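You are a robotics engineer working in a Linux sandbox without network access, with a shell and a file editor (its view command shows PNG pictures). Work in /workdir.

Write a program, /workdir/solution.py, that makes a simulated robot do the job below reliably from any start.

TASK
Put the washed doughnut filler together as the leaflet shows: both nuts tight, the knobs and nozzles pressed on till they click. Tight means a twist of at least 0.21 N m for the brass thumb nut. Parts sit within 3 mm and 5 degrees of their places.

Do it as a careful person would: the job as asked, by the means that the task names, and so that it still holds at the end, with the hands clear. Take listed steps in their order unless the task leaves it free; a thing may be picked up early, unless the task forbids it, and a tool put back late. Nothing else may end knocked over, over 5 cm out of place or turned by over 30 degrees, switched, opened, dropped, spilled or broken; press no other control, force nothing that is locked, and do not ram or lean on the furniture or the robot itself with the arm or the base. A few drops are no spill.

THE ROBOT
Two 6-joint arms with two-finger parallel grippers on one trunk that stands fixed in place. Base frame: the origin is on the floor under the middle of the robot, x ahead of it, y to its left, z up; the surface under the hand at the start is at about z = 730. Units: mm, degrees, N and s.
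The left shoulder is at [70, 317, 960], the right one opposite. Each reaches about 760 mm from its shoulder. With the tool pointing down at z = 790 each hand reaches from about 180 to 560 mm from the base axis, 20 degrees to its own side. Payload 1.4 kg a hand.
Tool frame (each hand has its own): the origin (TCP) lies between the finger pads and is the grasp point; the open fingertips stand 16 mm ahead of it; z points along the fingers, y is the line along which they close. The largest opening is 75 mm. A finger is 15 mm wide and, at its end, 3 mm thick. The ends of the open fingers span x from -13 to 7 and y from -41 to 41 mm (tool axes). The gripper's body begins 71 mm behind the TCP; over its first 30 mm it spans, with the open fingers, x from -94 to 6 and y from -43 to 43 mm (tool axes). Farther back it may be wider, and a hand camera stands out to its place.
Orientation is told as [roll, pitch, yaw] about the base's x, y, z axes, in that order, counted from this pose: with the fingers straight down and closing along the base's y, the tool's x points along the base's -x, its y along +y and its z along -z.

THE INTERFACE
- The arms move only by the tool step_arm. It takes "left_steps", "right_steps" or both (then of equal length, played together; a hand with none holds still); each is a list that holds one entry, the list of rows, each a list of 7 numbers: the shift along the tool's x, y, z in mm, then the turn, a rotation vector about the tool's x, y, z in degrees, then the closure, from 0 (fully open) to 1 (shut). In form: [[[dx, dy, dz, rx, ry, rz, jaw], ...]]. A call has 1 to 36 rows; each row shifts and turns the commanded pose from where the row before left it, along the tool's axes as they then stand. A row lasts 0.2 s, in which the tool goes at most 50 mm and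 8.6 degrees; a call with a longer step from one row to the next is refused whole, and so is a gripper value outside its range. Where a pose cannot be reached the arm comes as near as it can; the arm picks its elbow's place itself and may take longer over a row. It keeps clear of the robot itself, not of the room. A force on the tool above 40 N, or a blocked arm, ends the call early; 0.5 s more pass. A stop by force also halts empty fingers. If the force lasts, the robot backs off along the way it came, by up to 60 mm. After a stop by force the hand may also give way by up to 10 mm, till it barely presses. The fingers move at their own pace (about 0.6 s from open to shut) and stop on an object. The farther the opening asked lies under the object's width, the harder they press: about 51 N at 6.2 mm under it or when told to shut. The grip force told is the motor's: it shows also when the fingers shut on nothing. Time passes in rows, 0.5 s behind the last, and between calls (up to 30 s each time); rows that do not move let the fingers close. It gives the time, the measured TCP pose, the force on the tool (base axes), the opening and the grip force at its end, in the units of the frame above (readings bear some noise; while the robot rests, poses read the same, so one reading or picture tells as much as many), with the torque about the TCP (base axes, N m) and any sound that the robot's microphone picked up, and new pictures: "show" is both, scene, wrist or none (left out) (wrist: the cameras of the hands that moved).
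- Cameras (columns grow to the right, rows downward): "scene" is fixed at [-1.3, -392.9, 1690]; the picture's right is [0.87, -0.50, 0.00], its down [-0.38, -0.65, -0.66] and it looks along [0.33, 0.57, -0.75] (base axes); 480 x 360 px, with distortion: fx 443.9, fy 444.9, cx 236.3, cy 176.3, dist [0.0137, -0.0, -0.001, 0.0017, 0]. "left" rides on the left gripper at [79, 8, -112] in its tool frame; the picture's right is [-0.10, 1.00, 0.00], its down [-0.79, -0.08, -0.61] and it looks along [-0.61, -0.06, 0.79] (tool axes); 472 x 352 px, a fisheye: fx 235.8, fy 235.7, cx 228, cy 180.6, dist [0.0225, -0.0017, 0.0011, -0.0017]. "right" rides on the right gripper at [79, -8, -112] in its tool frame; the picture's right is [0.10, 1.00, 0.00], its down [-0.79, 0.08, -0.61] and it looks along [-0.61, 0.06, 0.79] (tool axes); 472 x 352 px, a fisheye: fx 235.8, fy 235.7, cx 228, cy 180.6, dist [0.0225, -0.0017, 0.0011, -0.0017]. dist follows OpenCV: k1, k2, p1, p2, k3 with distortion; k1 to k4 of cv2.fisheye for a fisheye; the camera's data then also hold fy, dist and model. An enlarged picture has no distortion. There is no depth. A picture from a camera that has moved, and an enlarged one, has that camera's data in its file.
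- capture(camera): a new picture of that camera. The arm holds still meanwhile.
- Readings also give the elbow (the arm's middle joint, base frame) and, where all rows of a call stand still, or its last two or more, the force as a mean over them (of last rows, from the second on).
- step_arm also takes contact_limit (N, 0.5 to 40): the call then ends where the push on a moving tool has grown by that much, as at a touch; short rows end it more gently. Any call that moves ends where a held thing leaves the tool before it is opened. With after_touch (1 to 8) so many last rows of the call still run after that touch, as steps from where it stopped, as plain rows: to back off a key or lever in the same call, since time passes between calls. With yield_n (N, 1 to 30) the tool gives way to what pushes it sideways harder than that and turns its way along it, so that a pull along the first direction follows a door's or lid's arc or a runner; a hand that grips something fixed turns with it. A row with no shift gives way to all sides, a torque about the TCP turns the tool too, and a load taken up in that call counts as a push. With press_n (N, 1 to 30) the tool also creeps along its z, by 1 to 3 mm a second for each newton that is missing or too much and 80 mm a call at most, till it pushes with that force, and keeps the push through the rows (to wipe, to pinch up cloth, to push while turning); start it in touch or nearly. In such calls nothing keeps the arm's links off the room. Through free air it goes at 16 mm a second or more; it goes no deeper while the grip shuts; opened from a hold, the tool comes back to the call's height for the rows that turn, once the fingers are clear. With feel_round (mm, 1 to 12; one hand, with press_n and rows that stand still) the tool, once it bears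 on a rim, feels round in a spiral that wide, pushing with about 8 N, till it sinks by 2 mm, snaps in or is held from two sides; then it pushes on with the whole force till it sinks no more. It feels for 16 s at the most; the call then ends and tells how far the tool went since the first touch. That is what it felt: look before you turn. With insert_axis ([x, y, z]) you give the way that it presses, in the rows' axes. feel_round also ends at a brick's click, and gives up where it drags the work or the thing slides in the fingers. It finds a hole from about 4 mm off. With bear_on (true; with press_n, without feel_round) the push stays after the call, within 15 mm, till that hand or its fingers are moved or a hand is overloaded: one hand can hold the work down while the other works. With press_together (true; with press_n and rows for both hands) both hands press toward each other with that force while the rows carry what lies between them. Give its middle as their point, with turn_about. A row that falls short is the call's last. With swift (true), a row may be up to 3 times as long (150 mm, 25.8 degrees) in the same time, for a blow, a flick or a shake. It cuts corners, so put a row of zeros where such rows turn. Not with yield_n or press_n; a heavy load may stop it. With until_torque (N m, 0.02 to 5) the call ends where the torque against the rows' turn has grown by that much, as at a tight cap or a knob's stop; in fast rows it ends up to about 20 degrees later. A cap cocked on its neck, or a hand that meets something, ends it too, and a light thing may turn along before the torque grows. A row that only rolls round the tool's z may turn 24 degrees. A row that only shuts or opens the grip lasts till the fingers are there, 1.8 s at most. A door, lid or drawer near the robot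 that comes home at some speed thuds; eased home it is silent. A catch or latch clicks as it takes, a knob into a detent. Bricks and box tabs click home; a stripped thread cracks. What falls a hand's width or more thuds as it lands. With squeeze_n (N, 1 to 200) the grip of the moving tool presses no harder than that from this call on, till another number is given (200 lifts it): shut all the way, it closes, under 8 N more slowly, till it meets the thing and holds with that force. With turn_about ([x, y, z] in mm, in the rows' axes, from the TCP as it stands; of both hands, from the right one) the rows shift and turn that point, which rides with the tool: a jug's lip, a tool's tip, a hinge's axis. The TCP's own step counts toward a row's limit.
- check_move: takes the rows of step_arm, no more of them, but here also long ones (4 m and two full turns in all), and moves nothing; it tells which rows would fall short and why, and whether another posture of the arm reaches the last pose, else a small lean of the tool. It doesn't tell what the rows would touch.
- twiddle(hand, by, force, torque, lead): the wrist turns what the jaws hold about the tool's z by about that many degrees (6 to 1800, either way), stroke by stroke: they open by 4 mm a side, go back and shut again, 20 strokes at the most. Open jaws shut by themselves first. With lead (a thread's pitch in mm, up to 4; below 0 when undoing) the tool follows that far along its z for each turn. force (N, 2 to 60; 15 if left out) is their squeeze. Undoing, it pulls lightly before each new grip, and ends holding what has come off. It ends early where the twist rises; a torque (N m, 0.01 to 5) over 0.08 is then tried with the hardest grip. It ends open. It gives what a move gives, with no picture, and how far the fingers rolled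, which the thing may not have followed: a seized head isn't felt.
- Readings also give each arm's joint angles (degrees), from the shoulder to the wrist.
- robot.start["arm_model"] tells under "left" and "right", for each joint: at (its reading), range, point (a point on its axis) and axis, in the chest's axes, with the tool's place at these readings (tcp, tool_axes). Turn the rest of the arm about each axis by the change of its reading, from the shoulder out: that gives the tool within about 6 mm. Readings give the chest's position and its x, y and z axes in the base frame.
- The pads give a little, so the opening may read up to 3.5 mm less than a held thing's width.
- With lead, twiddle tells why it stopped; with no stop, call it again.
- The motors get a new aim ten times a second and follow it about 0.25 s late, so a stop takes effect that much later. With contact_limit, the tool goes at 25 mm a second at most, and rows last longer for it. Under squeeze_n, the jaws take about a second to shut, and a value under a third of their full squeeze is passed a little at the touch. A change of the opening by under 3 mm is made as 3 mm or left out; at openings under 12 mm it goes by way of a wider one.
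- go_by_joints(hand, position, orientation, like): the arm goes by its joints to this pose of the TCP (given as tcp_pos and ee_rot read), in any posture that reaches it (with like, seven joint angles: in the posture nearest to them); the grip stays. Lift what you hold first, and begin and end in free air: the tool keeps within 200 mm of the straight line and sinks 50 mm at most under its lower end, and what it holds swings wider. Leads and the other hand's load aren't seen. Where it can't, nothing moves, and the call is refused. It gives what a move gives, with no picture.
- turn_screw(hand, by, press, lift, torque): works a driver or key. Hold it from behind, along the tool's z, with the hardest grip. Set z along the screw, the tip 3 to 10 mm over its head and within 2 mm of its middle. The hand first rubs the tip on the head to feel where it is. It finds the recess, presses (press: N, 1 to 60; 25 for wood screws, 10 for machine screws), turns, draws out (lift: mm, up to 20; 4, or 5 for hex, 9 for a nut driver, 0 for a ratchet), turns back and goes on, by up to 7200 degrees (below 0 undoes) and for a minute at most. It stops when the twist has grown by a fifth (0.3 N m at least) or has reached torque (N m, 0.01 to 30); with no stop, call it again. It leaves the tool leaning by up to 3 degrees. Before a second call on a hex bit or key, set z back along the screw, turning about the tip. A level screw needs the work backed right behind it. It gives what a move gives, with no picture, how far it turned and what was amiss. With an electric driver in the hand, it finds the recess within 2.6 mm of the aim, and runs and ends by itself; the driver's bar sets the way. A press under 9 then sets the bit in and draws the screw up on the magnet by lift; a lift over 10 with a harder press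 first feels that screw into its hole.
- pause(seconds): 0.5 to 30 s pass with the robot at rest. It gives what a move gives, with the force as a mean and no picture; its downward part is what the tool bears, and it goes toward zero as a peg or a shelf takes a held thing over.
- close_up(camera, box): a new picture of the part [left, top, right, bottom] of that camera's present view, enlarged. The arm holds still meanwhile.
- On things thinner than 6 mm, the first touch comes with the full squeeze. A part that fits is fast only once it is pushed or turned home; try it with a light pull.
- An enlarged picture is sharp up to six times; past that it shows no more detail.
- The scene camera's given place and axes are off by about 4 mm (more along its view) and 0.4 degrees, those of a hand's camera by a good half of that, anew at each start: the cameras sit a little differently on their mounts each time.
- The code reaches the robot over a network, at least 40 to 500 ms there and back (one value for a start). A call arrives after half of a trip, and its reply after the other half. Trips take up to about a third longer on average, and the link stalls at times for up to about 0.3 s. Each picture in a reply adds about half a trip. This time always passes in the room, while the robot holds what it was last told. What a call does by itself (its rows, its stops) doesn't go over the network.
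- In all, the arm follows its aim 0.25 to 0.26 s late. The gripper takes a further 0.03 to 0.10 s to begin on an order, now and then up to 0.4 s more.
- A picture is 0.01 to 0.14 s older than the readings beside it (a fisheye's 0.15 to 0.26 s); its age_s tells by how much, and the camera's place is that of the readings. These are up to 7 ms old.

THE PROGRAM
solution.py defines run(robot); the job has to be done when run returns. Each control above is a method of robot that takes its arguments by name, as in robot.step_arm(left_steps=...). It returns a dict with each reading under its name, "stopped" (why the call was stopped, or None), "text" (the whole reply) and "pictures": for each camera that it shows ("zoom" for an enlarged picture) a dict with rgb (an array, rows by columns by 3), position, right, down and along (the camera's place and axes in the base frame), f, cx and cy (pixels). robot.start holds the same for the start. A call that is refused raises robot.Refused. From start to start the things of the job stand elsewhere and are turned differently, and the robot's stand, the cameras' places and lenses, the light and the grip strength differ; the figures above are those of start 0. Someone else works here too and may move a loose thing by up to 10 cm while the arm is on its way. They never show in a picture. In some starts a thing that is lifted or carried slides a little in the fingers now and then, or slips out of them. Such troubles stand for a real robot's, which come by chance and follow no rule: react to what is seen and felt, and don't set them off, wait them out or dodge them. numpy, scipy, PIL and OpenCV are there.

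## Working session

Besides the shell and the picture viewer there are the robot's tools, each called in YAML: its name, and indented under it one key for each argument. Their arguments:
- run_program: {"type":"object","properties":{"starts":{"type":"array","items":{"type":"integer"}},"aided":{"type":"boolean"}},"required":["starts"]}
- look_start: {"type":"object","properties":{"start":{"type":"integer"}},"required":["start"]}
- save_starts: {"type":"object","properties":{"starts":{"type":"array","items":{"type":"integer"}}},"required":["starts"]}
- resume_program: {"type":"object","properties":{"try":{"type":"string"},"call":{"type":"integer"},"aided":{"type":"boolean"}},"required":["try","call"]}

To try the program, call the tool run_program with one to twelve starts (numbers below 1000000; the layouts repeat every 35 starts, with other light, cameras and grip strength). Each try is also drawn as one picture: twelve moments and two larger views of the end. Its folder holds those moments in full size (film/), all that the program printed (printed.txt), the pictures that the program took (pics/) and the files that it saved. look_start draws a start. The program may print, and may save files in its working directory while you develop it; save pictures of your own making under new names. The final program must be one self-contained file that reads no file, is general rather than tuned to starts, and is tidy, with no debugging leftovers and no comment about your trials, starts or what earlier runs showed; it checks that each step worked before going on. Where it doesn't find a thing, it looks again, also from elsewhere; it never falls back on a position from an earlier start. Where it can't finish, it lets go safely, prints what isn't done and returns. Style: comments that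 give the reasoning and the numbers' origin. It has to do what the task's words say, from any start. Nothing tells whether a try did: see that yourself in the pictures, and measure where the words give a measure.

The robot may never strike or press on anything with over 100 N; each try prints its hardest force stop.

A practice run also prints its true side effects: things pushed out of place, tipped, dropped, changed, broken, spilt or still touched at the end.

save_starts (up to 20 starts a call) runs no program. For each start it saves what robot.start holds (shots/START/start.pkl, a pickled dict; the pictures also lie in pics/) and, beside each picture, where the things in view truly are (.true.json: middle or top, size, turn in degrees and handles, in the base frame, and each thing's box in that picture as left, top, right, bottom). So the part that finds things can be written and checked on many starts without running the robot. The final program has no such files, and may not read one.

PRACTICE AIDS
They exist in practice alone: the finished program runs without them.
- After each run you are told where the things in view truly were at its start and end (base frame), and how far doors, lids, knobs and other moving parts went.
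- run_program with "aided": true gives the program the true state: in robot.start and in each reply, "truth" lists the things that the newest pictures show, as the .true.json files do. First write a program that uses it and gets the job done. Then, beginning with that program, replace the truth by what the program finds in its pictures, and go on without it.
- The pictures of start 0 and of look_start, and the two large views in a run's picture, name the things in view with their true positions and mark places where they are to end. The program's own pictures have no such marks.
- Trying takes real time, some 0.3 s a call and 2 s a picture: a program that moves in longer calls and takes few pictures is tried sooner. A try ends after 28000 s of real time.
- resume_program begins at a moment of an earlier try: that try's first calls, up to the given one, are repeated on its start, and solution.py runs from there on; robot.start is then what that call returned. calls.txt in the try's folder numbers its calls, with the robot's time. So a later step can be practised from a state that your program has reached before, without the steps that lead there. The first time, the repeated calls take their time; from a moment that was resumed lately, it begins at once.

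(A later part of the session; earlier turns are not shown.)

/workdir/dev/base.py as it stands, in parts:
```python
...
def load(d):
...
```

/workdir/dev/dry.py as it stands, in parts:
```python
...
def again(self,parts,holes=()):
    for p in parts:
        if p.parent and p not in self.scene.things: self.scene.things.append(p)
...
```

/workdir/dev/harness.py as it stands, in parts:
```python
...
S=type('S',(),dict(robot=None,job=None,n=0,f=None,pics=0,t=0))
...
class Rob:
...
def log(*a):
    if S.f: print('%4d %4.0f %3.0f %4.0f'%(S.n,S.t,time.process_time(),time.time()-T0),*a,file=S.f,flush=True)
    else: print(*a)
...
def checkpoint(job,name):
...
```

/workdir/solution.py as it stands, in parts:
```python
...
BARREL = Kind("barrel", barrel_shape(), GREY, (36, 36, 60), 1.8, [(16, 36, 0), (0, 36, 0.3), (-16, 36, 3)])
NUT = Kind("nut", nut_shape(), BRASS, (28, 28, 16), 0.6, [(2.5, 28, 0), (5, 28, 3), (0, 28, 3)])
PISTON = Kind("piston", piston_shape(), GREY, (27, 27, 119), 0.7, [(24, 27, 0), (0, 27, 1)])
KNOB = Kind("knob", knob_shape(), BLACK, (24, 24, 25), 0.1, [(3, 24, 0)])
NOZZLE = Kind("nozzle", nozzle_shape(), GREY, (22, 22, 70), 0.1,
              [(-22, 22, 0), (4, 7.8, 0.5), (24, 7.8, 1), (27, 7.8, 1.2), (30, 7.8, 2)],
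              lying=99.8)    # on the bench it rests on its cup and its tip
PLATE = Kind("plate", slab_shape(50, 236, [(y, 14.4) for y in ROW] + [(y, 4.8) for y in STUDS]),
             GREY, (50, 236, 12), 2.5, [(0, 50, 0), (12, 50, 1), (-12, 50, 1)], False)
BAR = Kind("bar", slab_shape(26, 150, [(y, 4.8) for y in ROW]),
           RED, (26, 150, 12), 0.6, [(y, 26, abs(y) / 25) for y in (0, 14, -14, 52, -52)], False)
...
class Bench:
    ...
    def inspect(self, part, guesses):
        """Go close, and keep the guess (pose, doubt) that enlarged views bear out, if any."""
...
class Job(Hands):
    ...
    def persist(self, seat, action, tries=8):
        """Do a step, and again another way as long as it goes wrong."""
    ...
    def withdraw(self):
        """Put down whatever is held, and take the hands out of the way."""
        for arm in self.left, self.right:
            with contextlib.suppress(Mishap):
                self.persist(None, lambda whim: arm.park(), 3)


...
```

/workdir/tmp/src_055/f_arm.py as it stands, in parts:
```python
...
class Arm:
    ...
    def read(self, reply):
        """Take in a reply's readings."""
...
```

```bash
cd /workdir && python - <<'E'
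import glob,pickle,numpy as np,re
for d in sorted(glob.glob('runs/04[069]*')+glob.glob('runs/05[045]*')):
    try: t=open(d+'/dev.log').read()
    except: continue
    if 'held thing left' not in t: continue
    f=open(d+'/log.pkl','rb'); L=[]
    try:
        while 1:
            n,k,r=pickle.load(f); r.pop('pictures',None); L.append((n,k,r))
    except Exception: pass
    for i,(n,k,r) in enumerate(L):
        if 'held thing left' in str(r.get('stopped')):
            j=i
            while not (L[j][1].get('squeeze_n') and list(L[j][1].get('left_steps') or L[j][1].get('right_steps'))[0][0][6]>0.99): j-=1
            rows=len((k.get('left_steps') or k.get('right_steps'))[0])
            print(d[5:],'calls since grip',i-j,'t',round(r['time_s']-L[j][2]['time_s'],1),re.findall(r'row \d+',r['stopped']),'of',rows,'grip at',np.round(L[j][2]['left_tcp_pos']),'slip at',np.round(r['left_tcp_pos']),'w',L[j][2]['left_grip_width'])
E
cat src/g_search.py
```

```text
040_start48 calls since grip 2 t 8.8 ['row 27'] of 27 grip at [312. 725. 760.] slip at [333. 275. 794.] w 20.5
040_start53 calls since grip 2 t 4.5 ['row 8'] of 11 grip at [292.  58. 760.] slip at [287. 214. 817.] w 6.6
040_start74 calls since grip 2 t 3.0 ['row 4'] of 20 grip at [232. 353. 784.] slip at [259. 354. 861.] w 34.8
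040_start74 calls since grip 2 t 4.2 ['row 8'] of 27 grip at [231. 345. 778.] slip at [263. 336. 822.] w 34.4
046_start23 calls since grip 28 t 75.3 ['row 15'] of 24 grip at [579. 449. 827.] slip at [507. 465. 901.] w 26.0
046_start24 calls since grip 1 t 2.5 ['row 5'] of 21 grip at [337. 208. 793.] slip at [351. 166. 892.] w 6.0
046_start25 calls since grip 2 t 4.3 ['row 6'] of 19 grip at [370.  20. 761.] slip at [326.  61. 880.] w 6.5
046_start35 calls since grip 2 t 4.1 ['row 6'] of 34 grip at [186.  98. 752.] slip at [245.  57. 800.] w 27.8
046_start77 calls since grip 1 t 1.7 ['row 6'] of 6 grip at [298. 163. 820.] slip at [299. 162. 847.] w 25.8
049_start28 calls since grip 2 t 4.6 ['row 7'] of 24 grip at [219. 626. 785.] slip at [227. 574. 907.] w 34.7
049_start32 calls since grip 2 t 7.0 ['row 21'] of 22 grip at [483.   8. 763.] slip at [294. 167. 795.] w 6.7
049_start35 calls since grip 1 t 2.1 ['row 6'] of 6 grip at [450. 587. 829.] slip at [450. 586. 854.] w 26.2
049_start77 calls since grip 2 t 3.8 ['row 5'] of 36 grip at [314. 661. 764.] slip at [325. 658. 871.] w 35.5
049_start77 calls since grip 6 t 23.5 ['row 29'] of 32 grip at [287. 329. 817.] slip at [303. 303. 874.] w 26.0
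050_start205 calls since grip 2 t 4.5 ['row 7'] of 24 grip at [585. 492. 779.] slip at [574. 474. 935.] w 34.7
050_start205 calls since grip 2 t 5.1 ['row 10'] of 36 grip at [277. 703. 757.] slip at [269. 578. 915.] w 35.6
050_start206 calls since grip 2 t 3.8 ['row 5'] of 25 grip at [477. -54. 770.] slip at [474. -13. 878.] w 49.6
050_start231 calls since grip 2 t 4.9 ['row 7'] of 36 grip at [ 482. -102.  763.] slip at [454. -70. 926.] w 25.3
050_start34 calls since grip 2 t 4.6 ['row 7'] of 32 grip at [ 439. -105.  765.] slip at [407. -63. 921.] w 25.2
054_start361 calls since grip 2 t 3.8 ['row 6'] of 26 grip at [268. 595. 781.] slip at [300. 559. 876.] w 35.3
054_start371 calls since grip 2 t 7.6 ['row 25'] of 34 grip at [234. 382. 753.] slip at [351. 242. 873.] w 35.5
054_start371 calls since grip 2 t 4.3 ['row 5'] of 29 grip at [593. 190. 744.] slip at [601. 119. 820.] w 27.5
055_start369 calls since grip 1 t 2.0 ['row 6'] of 6 grip at [518. 535. 832.] slip at [517. 535. 860.] w 25.9
055_start379 calls since grip 2 t 10.4 ['row 35'] of 36 grip at [387. 104. 762.] slip at [247. 359. 844.] w 6.5
055_start381 calls since grip 2 t 4.3 ['row 7'] of 21 grip at [641. 396. 779.] slip at [615. 389. 934.] w 35.5
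# ---------------------------------------------------------------------------------------------
# Finding things: outlines are tried all over the bench, and the best few are fitted.
# ---------------------------------------------------------------------------------------------
def visible_outline(group, eye, most, others=()):
    """Up to `most` edge samples that a group of (shape, pose) shows to the eye, past other solids."""
    points, tangents = (np.concatenate(a) for a in zip(*[shape.outline(pose, eye) for shape, pose in group]))
    own = [solid for shape, pose in group for solid in shape.solids_at(pose)]
    seen = np.flatnonzero(in_sight([*others, *own], points, eye))
    seen = seen[np.linspace(0, len(seen) - 1, min(most, len(seen))).astype(int)]
    return points[seen], tangents[seen]


def peaks(scores, places, count, apart):
    """The indices of the best scores whose places are at least `apart` from each other."""
    scores, found = scores.copy(), []
    while len(found) < count and len(scores) and scores.max() > 0:
        found.append(np.argmax(scores))
        scores[norm(places - places[found[-1]]) < apart] = 0
    return found


def find_fixture(scene, views, frames, xs, ys, share=0.37):
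    """Look for the body, a tray (with what it holds) or the leaflet, within these ranges."""
    for view in views:
        view.pose = view.camera.pose
    places = lattice(np.arange(*xs, 6), np.arange(*ys, 6), [BENCH])
    places = places[np.any([view.shows(places) for view in views], 0)]
    if not len(places):
        return
    middle, yaws, votes = places.mean(0), np.arange(-24, 25, 4), []
    for yaw in yaws:
        frames[0].local = shift(middle) @ turn(Z, yaw)
        group = [(frame.shape, frame.pose) for frame in frames]
        sums, counts = np.sum([view.votes(*visible_outline(group, view.eye, 160), places - middle, 3)
                               for view in views], 0)
        votes.append(sums / np.maximum(160, counts.max()))
    votes, before, results = np.array(votes), scene.save(), []
    for i in peaks(votes.max(0) - 0.15, places, 3, 12):
        pose = shift(places[i]) @ turn(Z, yaws[votes[:, i].argmax()])
        scene.reset(frames[0], None, pose, (30, 30, 0.2, 0.05, 0.05, 6))
        tally = scene.fit(scene.things + frames, views, 8, 4)
        matched, expected = sum(tally[frame] for frame in frames)
        note("fixture", frames[0].pose, votes[:, i].max(), matched, expected)
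        # A true match finds about half of its edges, a false one under a third.
        if matched > share * expected and expected > 0.3 * sum(len(frame.shape.edges) for frame in frames):
            results.append((matched, scene.save()))
        scene.restore(before)
    if results:
        scene.restore(max(results, key=lambda result: result[0])[1])
        scene.things += frames
    for view in views:
        view.pose = view.camera.pose


def floor_at(solids, places):
    """The height of what a part would rest on at these places: the highest level top."""
    floor = np.full(len(places), BENCH)
    for frame, half, is_round in solids:
        if not is_round and frame[2, 2] > 0.99 and half[2] < 100:
            over = (np.abs((places - place_of(frame)) @ frame[:3, :2]) < half[:2]).all(1)
            floor[over] = np.maximum(floor[over], frame[2, 3] + half[2])
    return floor


def attitudes_of(kind):
    """The ways a part may lie, as (turn, whether it leans on something)."""
    ways = []
    for rest in kind.rests:
        upright = kind.is_round and abs(rest[2, 2]) > 0.5
        yaws = [0] if upright else range(0, 360 if kind is NOZZLE else 180, 15)
        ways += [(turn(Z, yaw) @ rest, False) for yaw in yaws]
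    if kind.is_round and kind is not BALL:
        ways += [(turn(Z, yaw) @ turn(Y, tilt), True)
                 for tilt, step in ((25, 45), (63, 24)) for yaw in range(0, 360, step)]
    return ways


def guesses(kind, views, solids, places):
    """For each place, the level and the leaning pose that the views support best, with scores."""
    floor = floor_at(solids, places)
    middles = np.column_stack([places[:, :2], floor + kind.size.min() / 2 + 0.3 * np.ptp(kind.size)])
    room = gap(solids, middles, 12)
    seen = np.array([(room > 0.3 * kind.size.min()) & view.shows(middles) & (norm(middles - view.eye) < 620)
                     for view in views])
    for row, view in zip(seen, views):
        row[row] = in_sight(solids, middles[row], view.eye)
    tints, busy = (np.sum(seen * values, 0) / np.maximum(seen.sum(0), 1) for values in (
        [view.tint(middles, kind.colour) for view in views], [view.busy(middles) for view in views]))
    wanted = (tints > (0.15 if kind.colour is GREY else 0.35)) & (busy > 0.04)
    raised = [solid for solid in solids if solid[1].max() < 400]
    by_a_prop = np.abs(gap(raised, places + 8 * Z)) < 0.4 * kind.size.max()
    scores, poses = np.zeros((2, len(places))), shift([places, places])
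    tiles = (places[:, :2] // 80) @ [1000, 1]
    for tile in np.unique(tiles[wanted]):
        cells = np.flatnonzero(wanted & (tiles == tile))
        middle = middles[cells].mean(0)
        merit = [row[cells].mean() / norm(view.eye - middle) ** 2 for row, view in zip(seen, views)]
        chosen = [i for i in np.argsort(merit)[-4:] if merit[i]]
        for attitude, leans in attitudes_of(kind):
            if leans and not by_a_prop[cells].any():
                continue
            spots = np.column_stack([places[cells, :2], floor[cells] + kind.height(attitude)])
            if leans:   # its low end is then on the bench
                spots[:, 2] = BENCH + kind.height(attitude)
            total = np.zeros((2, len(cells)))
            for i in chosen:
                outline = visible_outline([(kind.shape, shift(middle) @ attitude)], views[i].eye, 40)
                total += views[i].votes(*outline, spots - middle, 2) * seen[i, cells]
            score, row = total[0] / (total[1] + 20) * (by_a_prop[cells] | (not leans)), int(leans)
            better = score > scores[row, cells]
            scores[row, cells[better]], poses[row, cells[better]] = score[better], shift(spots[better]) @ attitude
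    return scores, poses


def likeness(scene, part, views, all_round=False):
    """How well the views bear out a part, from 0 to 1: by its edges, and by its colour.

    Print and patterns match any outline in part, so what matches as well beside it counts less.
    Any two straight edges match the sides of a round part, so its rims have to match as well.
    They also match rims that are seen edge on, so a free-lying small part has to match `all_round`.
    """
    others, skin, tints = scene.solids([part]), apply(part.pose, part.shape.skin), [[0.0]]
    matched, expected = np.zeros(3), np.array([8.0, 8, 3])    # of all samples, the rims', and the worst direction's
    for view in views:
        mask = scene.samples(view, [part], others + part.shape.solids_at(part.pose))[0]
        if mask.any():
            pixels, along, across = view.lines(*(a[mask] for a in part.shape.outline(part.pose, view.eye)))
            doubt = np.hypot(1.1, 0.45 * view.focal[0] / norm(view.eye - place_of(part.pose)))
            here, *beside = (view.edges_near((pixels + 5 * doubt * way[:2], along, across),
                                             np.full(len(pixels), doubt))[1] for way in (0 * X, *circle(5)))
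            is_rim = np.flatnonzero(mask) < (len(part.shape.edges) or np.inf)
            facing = (circle(12)[:6, :2] @ across.T) ** 4
            weights = view.fresh[view.cell(pixels)] * np.array([np.ones(len(pixels)), is_rim, *facing])
            hits, counts = weights @ (here - 0.8 * np.mean(beside, 0)), weights.sum(1)
            rows = [0, 1, 2 + np.argmin(hits[2:] / (counts[2:] + 3))]
            matched, expected = matched + hits[rows], expected + counts[rows]
        tints.append(view.tint(skin[view.shows(skin) & in_sight(others, skin, view.eye)], part.kind.colour))
    shares = matched / expected * [1, 1.6, 2]
    return shares[:2 + all_round].min() * min(1, 0.2 + 1.5 * np.concatenate(tints).mean())


PLAIN = 0.17   # seen from close by, a part has a likeness of 0.25 or more, and an empty place under 0.1


def can_rest(part, solids):
    """Whether a part is outside all solids and, if it is not level, has something to lean on."""
    hull = apply(part.pose, part.shape.hull)
    gaps, tilt = gap(solids, hull), angle(part.pose[:3, 2], Z)
    leans = part.kind is not BALL and abs((tilt + 45) % 90 - 45) > 13
    sunk = 7.5 if part.kind in SMALL else 5    # a small part fits into the trays' pockets, 5 mm deep
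    return -sunk < gaps.min() < 6 and (not leans or gaps[hull[:, 2] > hull[:, 2].min() + 7].min() < 6)


# Doubts about a part: in its holder, somehow in a hole, askew in one, lying level, or leaning.
SEATED, SUNK, ASKEW = (0.7, 0.7, 0.3, 0.5, 0.5, 0.5), (1.5, 1.5, 3, 3, 3, 2), (3, 3, 3, 6, 6, 6)
LEVEL, LEANING = (3, 3, 1, 1, 1, 8), (4, 4, 4, 10, 10, 10)


def nearest(views, solids, point):
    """The five views that show a point best."""
    def coarseness(view):
        return (norm(view.eye - point) + 300 * (not in_sight(solids, point, view.eye))) / view.focal[0]
    return sorted((view for view in views if view.shows(point)), key=coarseness)[:5]


def settle(scene, part, pose, doubt, views, widest=3):
    """Fit a part from a guess at how it lies. Gives its likeness."""
    solids = scene.solids([part])
    views = nearest(views, solids, place_of(pose))
    scene.set_down(part, pose, doubt)
    scene.fit([part], views, 6, widest)
    return likeness(scene, part, views, part.kind in SMALL) * (doubt in (SUNK, ASKEW) or can_rest(part, solids))


def likely_starts(scene, part, views, shifts, turns, count):
    """Of the poses in its parent that these shifts and turns give a part, those that the views support best."""
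    turned, others = nudge(part.local, np.hstack([0 * turns, turns]), place_of(part.local)), scene.solids([part])
    votes = np.zeros((len(turns), 1)) - 0.2 * norm(shifts)    # along a line of sight, the least shift is to win
    for view in views:
        for i, local in enumerate(turned):
            outline = visible_outline([(part.shape, part.base @ local)], view.eye, 120, others + view.screens)
            votes[i] += view.votes(*outline, shifts @ part.base[:3, :3].T, 3 if view.fisheye is None else 2)[0]
    return [shift(shifts[i]) @ turned[votes[:, i].argmax()] for i in peaks(votes.max(0), shifts, count, 2)]


def refit(scene, part, doubt, views, shifts, turns=np.zeros((1, 3))):
    """Fit a part from where it is expected and from the likeliest other poses. Gives its likeness."""
    before, expected, results = scene.save(), part.local, []
    enlarged = [view for view in views if view.fisheye is None]
    for local in [expected, *likely_starts(scene, part, enlarged, shifts, turns, 4)]:
        scene.reset(part, part.parent, local, doubt)
        samples = scene.fit([part], views, 6, 5)[part][1]
        # The farther from the expected pose, the better it has to match, the more so with few samples.
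        moved = norm(twist_between(expected, part.local, place_of(expected)) * [1, 1, 1, 0.4, 0.4, 0.4])
        results.append((likeness(scene, part, views), moved * (0.006 + 0.5 / (samples + 10)), scene.save()))
        scene.restore(before)
    score, _, state = max(results, key=lambda result: result[0] - result[1])
    scene.restore(state)
    for view in views:
        view.pose = view.camera.pose
    note("refit", part, [r[0] for r in results] + [-likeness(scene, part, [view]) for view in enlarged], enlarged)
    return max(score, likeness(scene, part, [view for view in views if not view.screens]))


def blot(scene, part, views, point):
    """The middle of the space near a point that has a small part's colour in all views, if there is one."""
    solids, points = scene.solids([part]), point + lattice(*[range(-30, 31, 3)] * 3)
    points = points[gap(solids, points, 5) > -3]
    votes = np.zeros(len(points))
    for view in nearest(views, solids, point):
        seen = view.shows(points) & in_sight(solids, points, view.eye)
        votes[seen] += np.where(view.tint(points[seen], part.kind.colour) > 0.4, 1, -np.inf)
    points = points[votes > 1]
    if len(points) * 3 ** 3 > 0.15 * part.kind.size.prod():    # a third of the part or more
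        return np.median(points, 0)


def find_any_way(scene, part, views, middle, chance):
    """How a small part may lie whose middle is known to some 2 mm, as (likeness, pose, doubt)."""
    found = []
    for _ in range(5 if part.kind is BALL else 160):
        pose = shift(chance.normal(middle, 1.5)) @ turn(Z, chance.uniform(0, 360)) @ turn(Y, chance.uniform(0, 180))
        found.append((0.85 * settle(scene, part, pose, LEANING, views, 12), part.pose, LEANING))
    return sorted(found, key=lambda item: -item[0])[:5]


def find_near(scene, part, views, pose, doubt, chance):
    """How a part may lie that is only roughly at this pose, as (likeness, pose, doubt)."""
    scene.set_down(part, pose, doubt)
    # Turns that move the part's ends by some 14 mm, many of them about one axis alone.
    turns = chance.normal(0, min(25, 1600 / part.kind.size.max()), (120, 3)) * (chance.random((120, 3)) < 0.6)
    shifts = lattice(*[range(-27, 28, 3) if doubt is ASKEW else range(-12, 13, 2)] * 2, (-10, -5, 0, 5))
    starts = likely_starts(scene, part, nearest(views, scene.solids([part]), place_of(pose))[:4], shifts, turns, 3)
    return [(0.85 * settle(scene, part, part.base @ local, doubt, views), part.pose, doubt) for local in starts]


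def find_part(scene, part, views, places, tries):
    """Where such a part may lie, as (likeness, pose, doubt)."""
    scores, poses = guesses(part.kind, views, scene.solids([part]), places)
    apart, found = 0.7 * part.kind.size.min(), []
    for i in peaks(scores.max(0) - 0.1, places, tries, apart):
        near = np.flatnonzero(norm(places - places[i]) < apart)
        for row, doubt, credit in (0, LEVEL, 1), (1, LEANING, 0.85):   # a free fit flatters
            j = near[scores[row, near].argmax()]
            if scores[row, j] > 0.6 * scores[:, i].max():
                for pose in [poses[row, j], poses[row, j] @ turn(X, 180)][:len(part.kind.rests)]:
                    found.append((credit * settle(scene, part, pose, doubt, views), part.pose, doubt))
    return found
```

```bash
cd /workdir && cat > tmp/sol_drop.py <<'E'
# Practice only: lets go of parts in mid-carry, to rehearse finding them again.
import sys,os; sys.path.insert(0,'/workdir/dev')
import harness as H
from harness import *
import inspect
class D: armed=False; rng=np.random.default_rng(int(os.getcwd().split('start')[-1].split('_')[0])+7)
_get=H.Rob.__getattr__
def get(s,n):
    f=_get(s,n)
    if n!='step_arm': return f
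    def g(**k):
        job=H.S.job
        if D.armed and job.left.load is not None and job.left.load.kind is D.armed and 'left_steps' in k and len(k['left_steps'][0])>8 and any(fr.function=='find_way' for fr in inspect.stack(0)):
            rows=k['left_steps'][0]; at=int(D.rng.integers(4,9)) if D.rng.random()<.5 else int(D.rng.integers(4,len(rows)-1)); at=min(at,len(rows)-2)
            jaw=float(max(0,1-(job.left.opening+12)/75))
            rows=rows[:at]+[r[:6]+[jaw] for r in rows[at:at+2]]
            rows=rows[-31:] if False else rows
            D.armed=False
            r=f(**{**k,'left_steps':[rows]}); log('DROP',job.left.load.kind.name,at,r['left_tcp_pos'])
            r=dict(f(left_steps=[[[0]*6+[jaw],[0]*6+[1.0]]],squeeze_n=200)); r['stopped']='the held thing left the tool'
            return r
        return f(**k)
    return g
H.Rob.__getattr__=get
def body(job):
    steps=list(job.steps())[1:]
    drops=set()
    for kind,count in (BARREL,1),(PLATE,1),(NUT,1),(PISTON,1),(BAR,1),(NOZZLE,2),(KNOB,1):
        ids=[i for i,(name,seat,_) in enumerate(steps) if name.startswith('put') and seat.kind is kind]
        drops|=set(D.rng.choice(ids,count,replace=False).tolist())
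    failed=[]
    try:
        for i,(name,seat,action) in enumerate(steps):
            if i<getattr(job,'done',0) or not name.startswith('put'): continue
            if seat.kind is KNOB and i not in drops: continue
            if seat.kind in (PLATE,) and BARREL in failed or seat.kind is NUT and (PLATE in failed or BARREL in failed) or seat.kind in (BAR,KNOB) and (PISTON in failed or BARREL in failed or PLATE in failed or BAR in failed) or seat.kind is PISTON and (BARREL in failed or PLATE in failed): continue
            log('STEP',i,name); D.armed=i in drops and seat.kind
            try: job.persist(seat,action,6)
            except Mishap as m:
                log('FAILED',i,name,m); print('FAILED',i,name,m); failed.append(seat.kind)
            job.done=i+1; checkpoint(job,'s%02d'%i)
        log('ALL DONE'); print('done')
    finally:
        job.withdraw()
_persist_note=H.note
def note2(what,*a):
    _persist_note(what,*a)
    if what=='MISHAP' and 'slipped' in str(a[0]): checkpoint(H.S.job,'drop%d'%H.S.n)
H.note=note2
H.print=lambda *a,**k: __import__('builtins').print(*a,**k) if k.get('file') or not str(a[0]).startswith('Trying') else None
def run(robot): H.run(robot,body)
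E
cp tmp/sol_drop.py solution.py; cat dev/res.py dev/rp.py dev/resume.json tmp/mis.sh
```

```text
import sys,json,glob,os
# res.py run checkpoint : point the harness at a checkpoint; prints the call number
d=glob.glob('/workdir/runs/'+sys.argv[1])[0]; p='/workdir/dev/resume.json'
c=json.load(open(p)) if os.path.exists(p) else {}
c[d.split('start')[-1].split('_')[0]]=d+'/ck_%s.pkl'%sys.argv[2]; json.dump(c,open(p,'w'))
print(os.path.basename(d),'call',json.load(open(d+'/ck_%s.json'%sys.argv[2]))[0])
"""Replay helpers: rp.until('037_start15','s04',call) runs the job on the logged replies up to a refit at that call."""
import sys; sys.path.insert(0,'/workdir/dev')
import harness as H
from harness import *
class Stop(BaseException): pass
def refits(d,ck,last=10**9,hook=None):
    """Replays; calls hook(job,part,doubt,views,starts) before each refit."""
    job=replay(d,ck); H.note=lambda *a:None; H.log=lambda *a:None
    old=Hands.refit
    def refit(s,part,doubt,views,starts):
        hook(s,part,doubt,views,starts)
        if S.n>=last: raise Stop
        return old(s,part,doubt,views,starts)
    Hands.refit=refit
    try:
        if ck is None: job.prepare()
        for i,(name,seat,action) in enumerate(job.steps()):
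            if i<getattr(job,'done',0): continue
            job.persist(seat,action)
    except (Stop,EOFError,Mishap) as e: pass
    finally: Hands.refit=old
    return job
import io,zlib
def stored(s,pick=lambda n,kind,held:True):
    S.robot=None
    for n,kind,held,b in pickle.load(open('/workdir/tmp/refits_%d.pkl'%s,'rb')):
        if pick(n,kind,held):
            job,part,doubt,views,starts=Up(io.BytesIO(zlib.decompress(b))).load(); S.job=job
            yield n,job,part,doubt,views,starts
def sheet(ims,cols,w,path='/workdir/tmp/s.png'):
    out=[]
    for t,im in ims:
        im=cv2.resize(im[...,::-1],(w,int(w*im.shape[0]/im.shape[1])),interpolation=cv2.INTER_AREA); im=cv2.convertScaleAbs(im,alpha=1.2); cv2.putText(im,t,(3,15),0,.5,(0,255,255),2); out.append(im)
    h=max(i.shape[0] for i in out); out=[np.pad(i,((0,h-i.shape[0]),(0,0),(0,0))) for i in out]
    while len(out)%cols: out.append(out[0]*0)
    cv2.imwrite(path,np.vstack([np.hstack(out[i:i+cols]) for i in range(0,len(out),cols)]))
def dots(view,scene,things,im=None,col=(0,255,0)):
    im=view.image.copy() if im is None else im
    for t,m in zip(things,scene.samples(view,things,scene.solids(things)+[s for t in things for s in t.shape.solids_at(t.pose)])):
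        for u in view.project(t.shape.outline(t.pose,view.eye)[0][m]): cv2.circle(im,tuple(np.round(u*16).astype(int)),int(16*im.shape[1]/330),col,-1,cv2.LINE_AA,4)
    return im
{"0": "/workdir/runs/012_start0/ck_s02.pkl", "4": "/workdir/runs/032_start4/ck_s22.pkl"}for d in runs/$1_start*; do echo -n "${d#*start}: "; grep -e MISHAP -e detour -e 'plan right' $d/dev.log | awk '{$2="";$3="";$4="";print}' | sed -e 's/([^)]*)//g' -e 's/  */ /g' -e 's/MISHAP the //' | cut -c1-70 | tr '\n' '|'; echo " pushes $(grep ' push ' $d/dev.log | grep -vc inf)"; done
```

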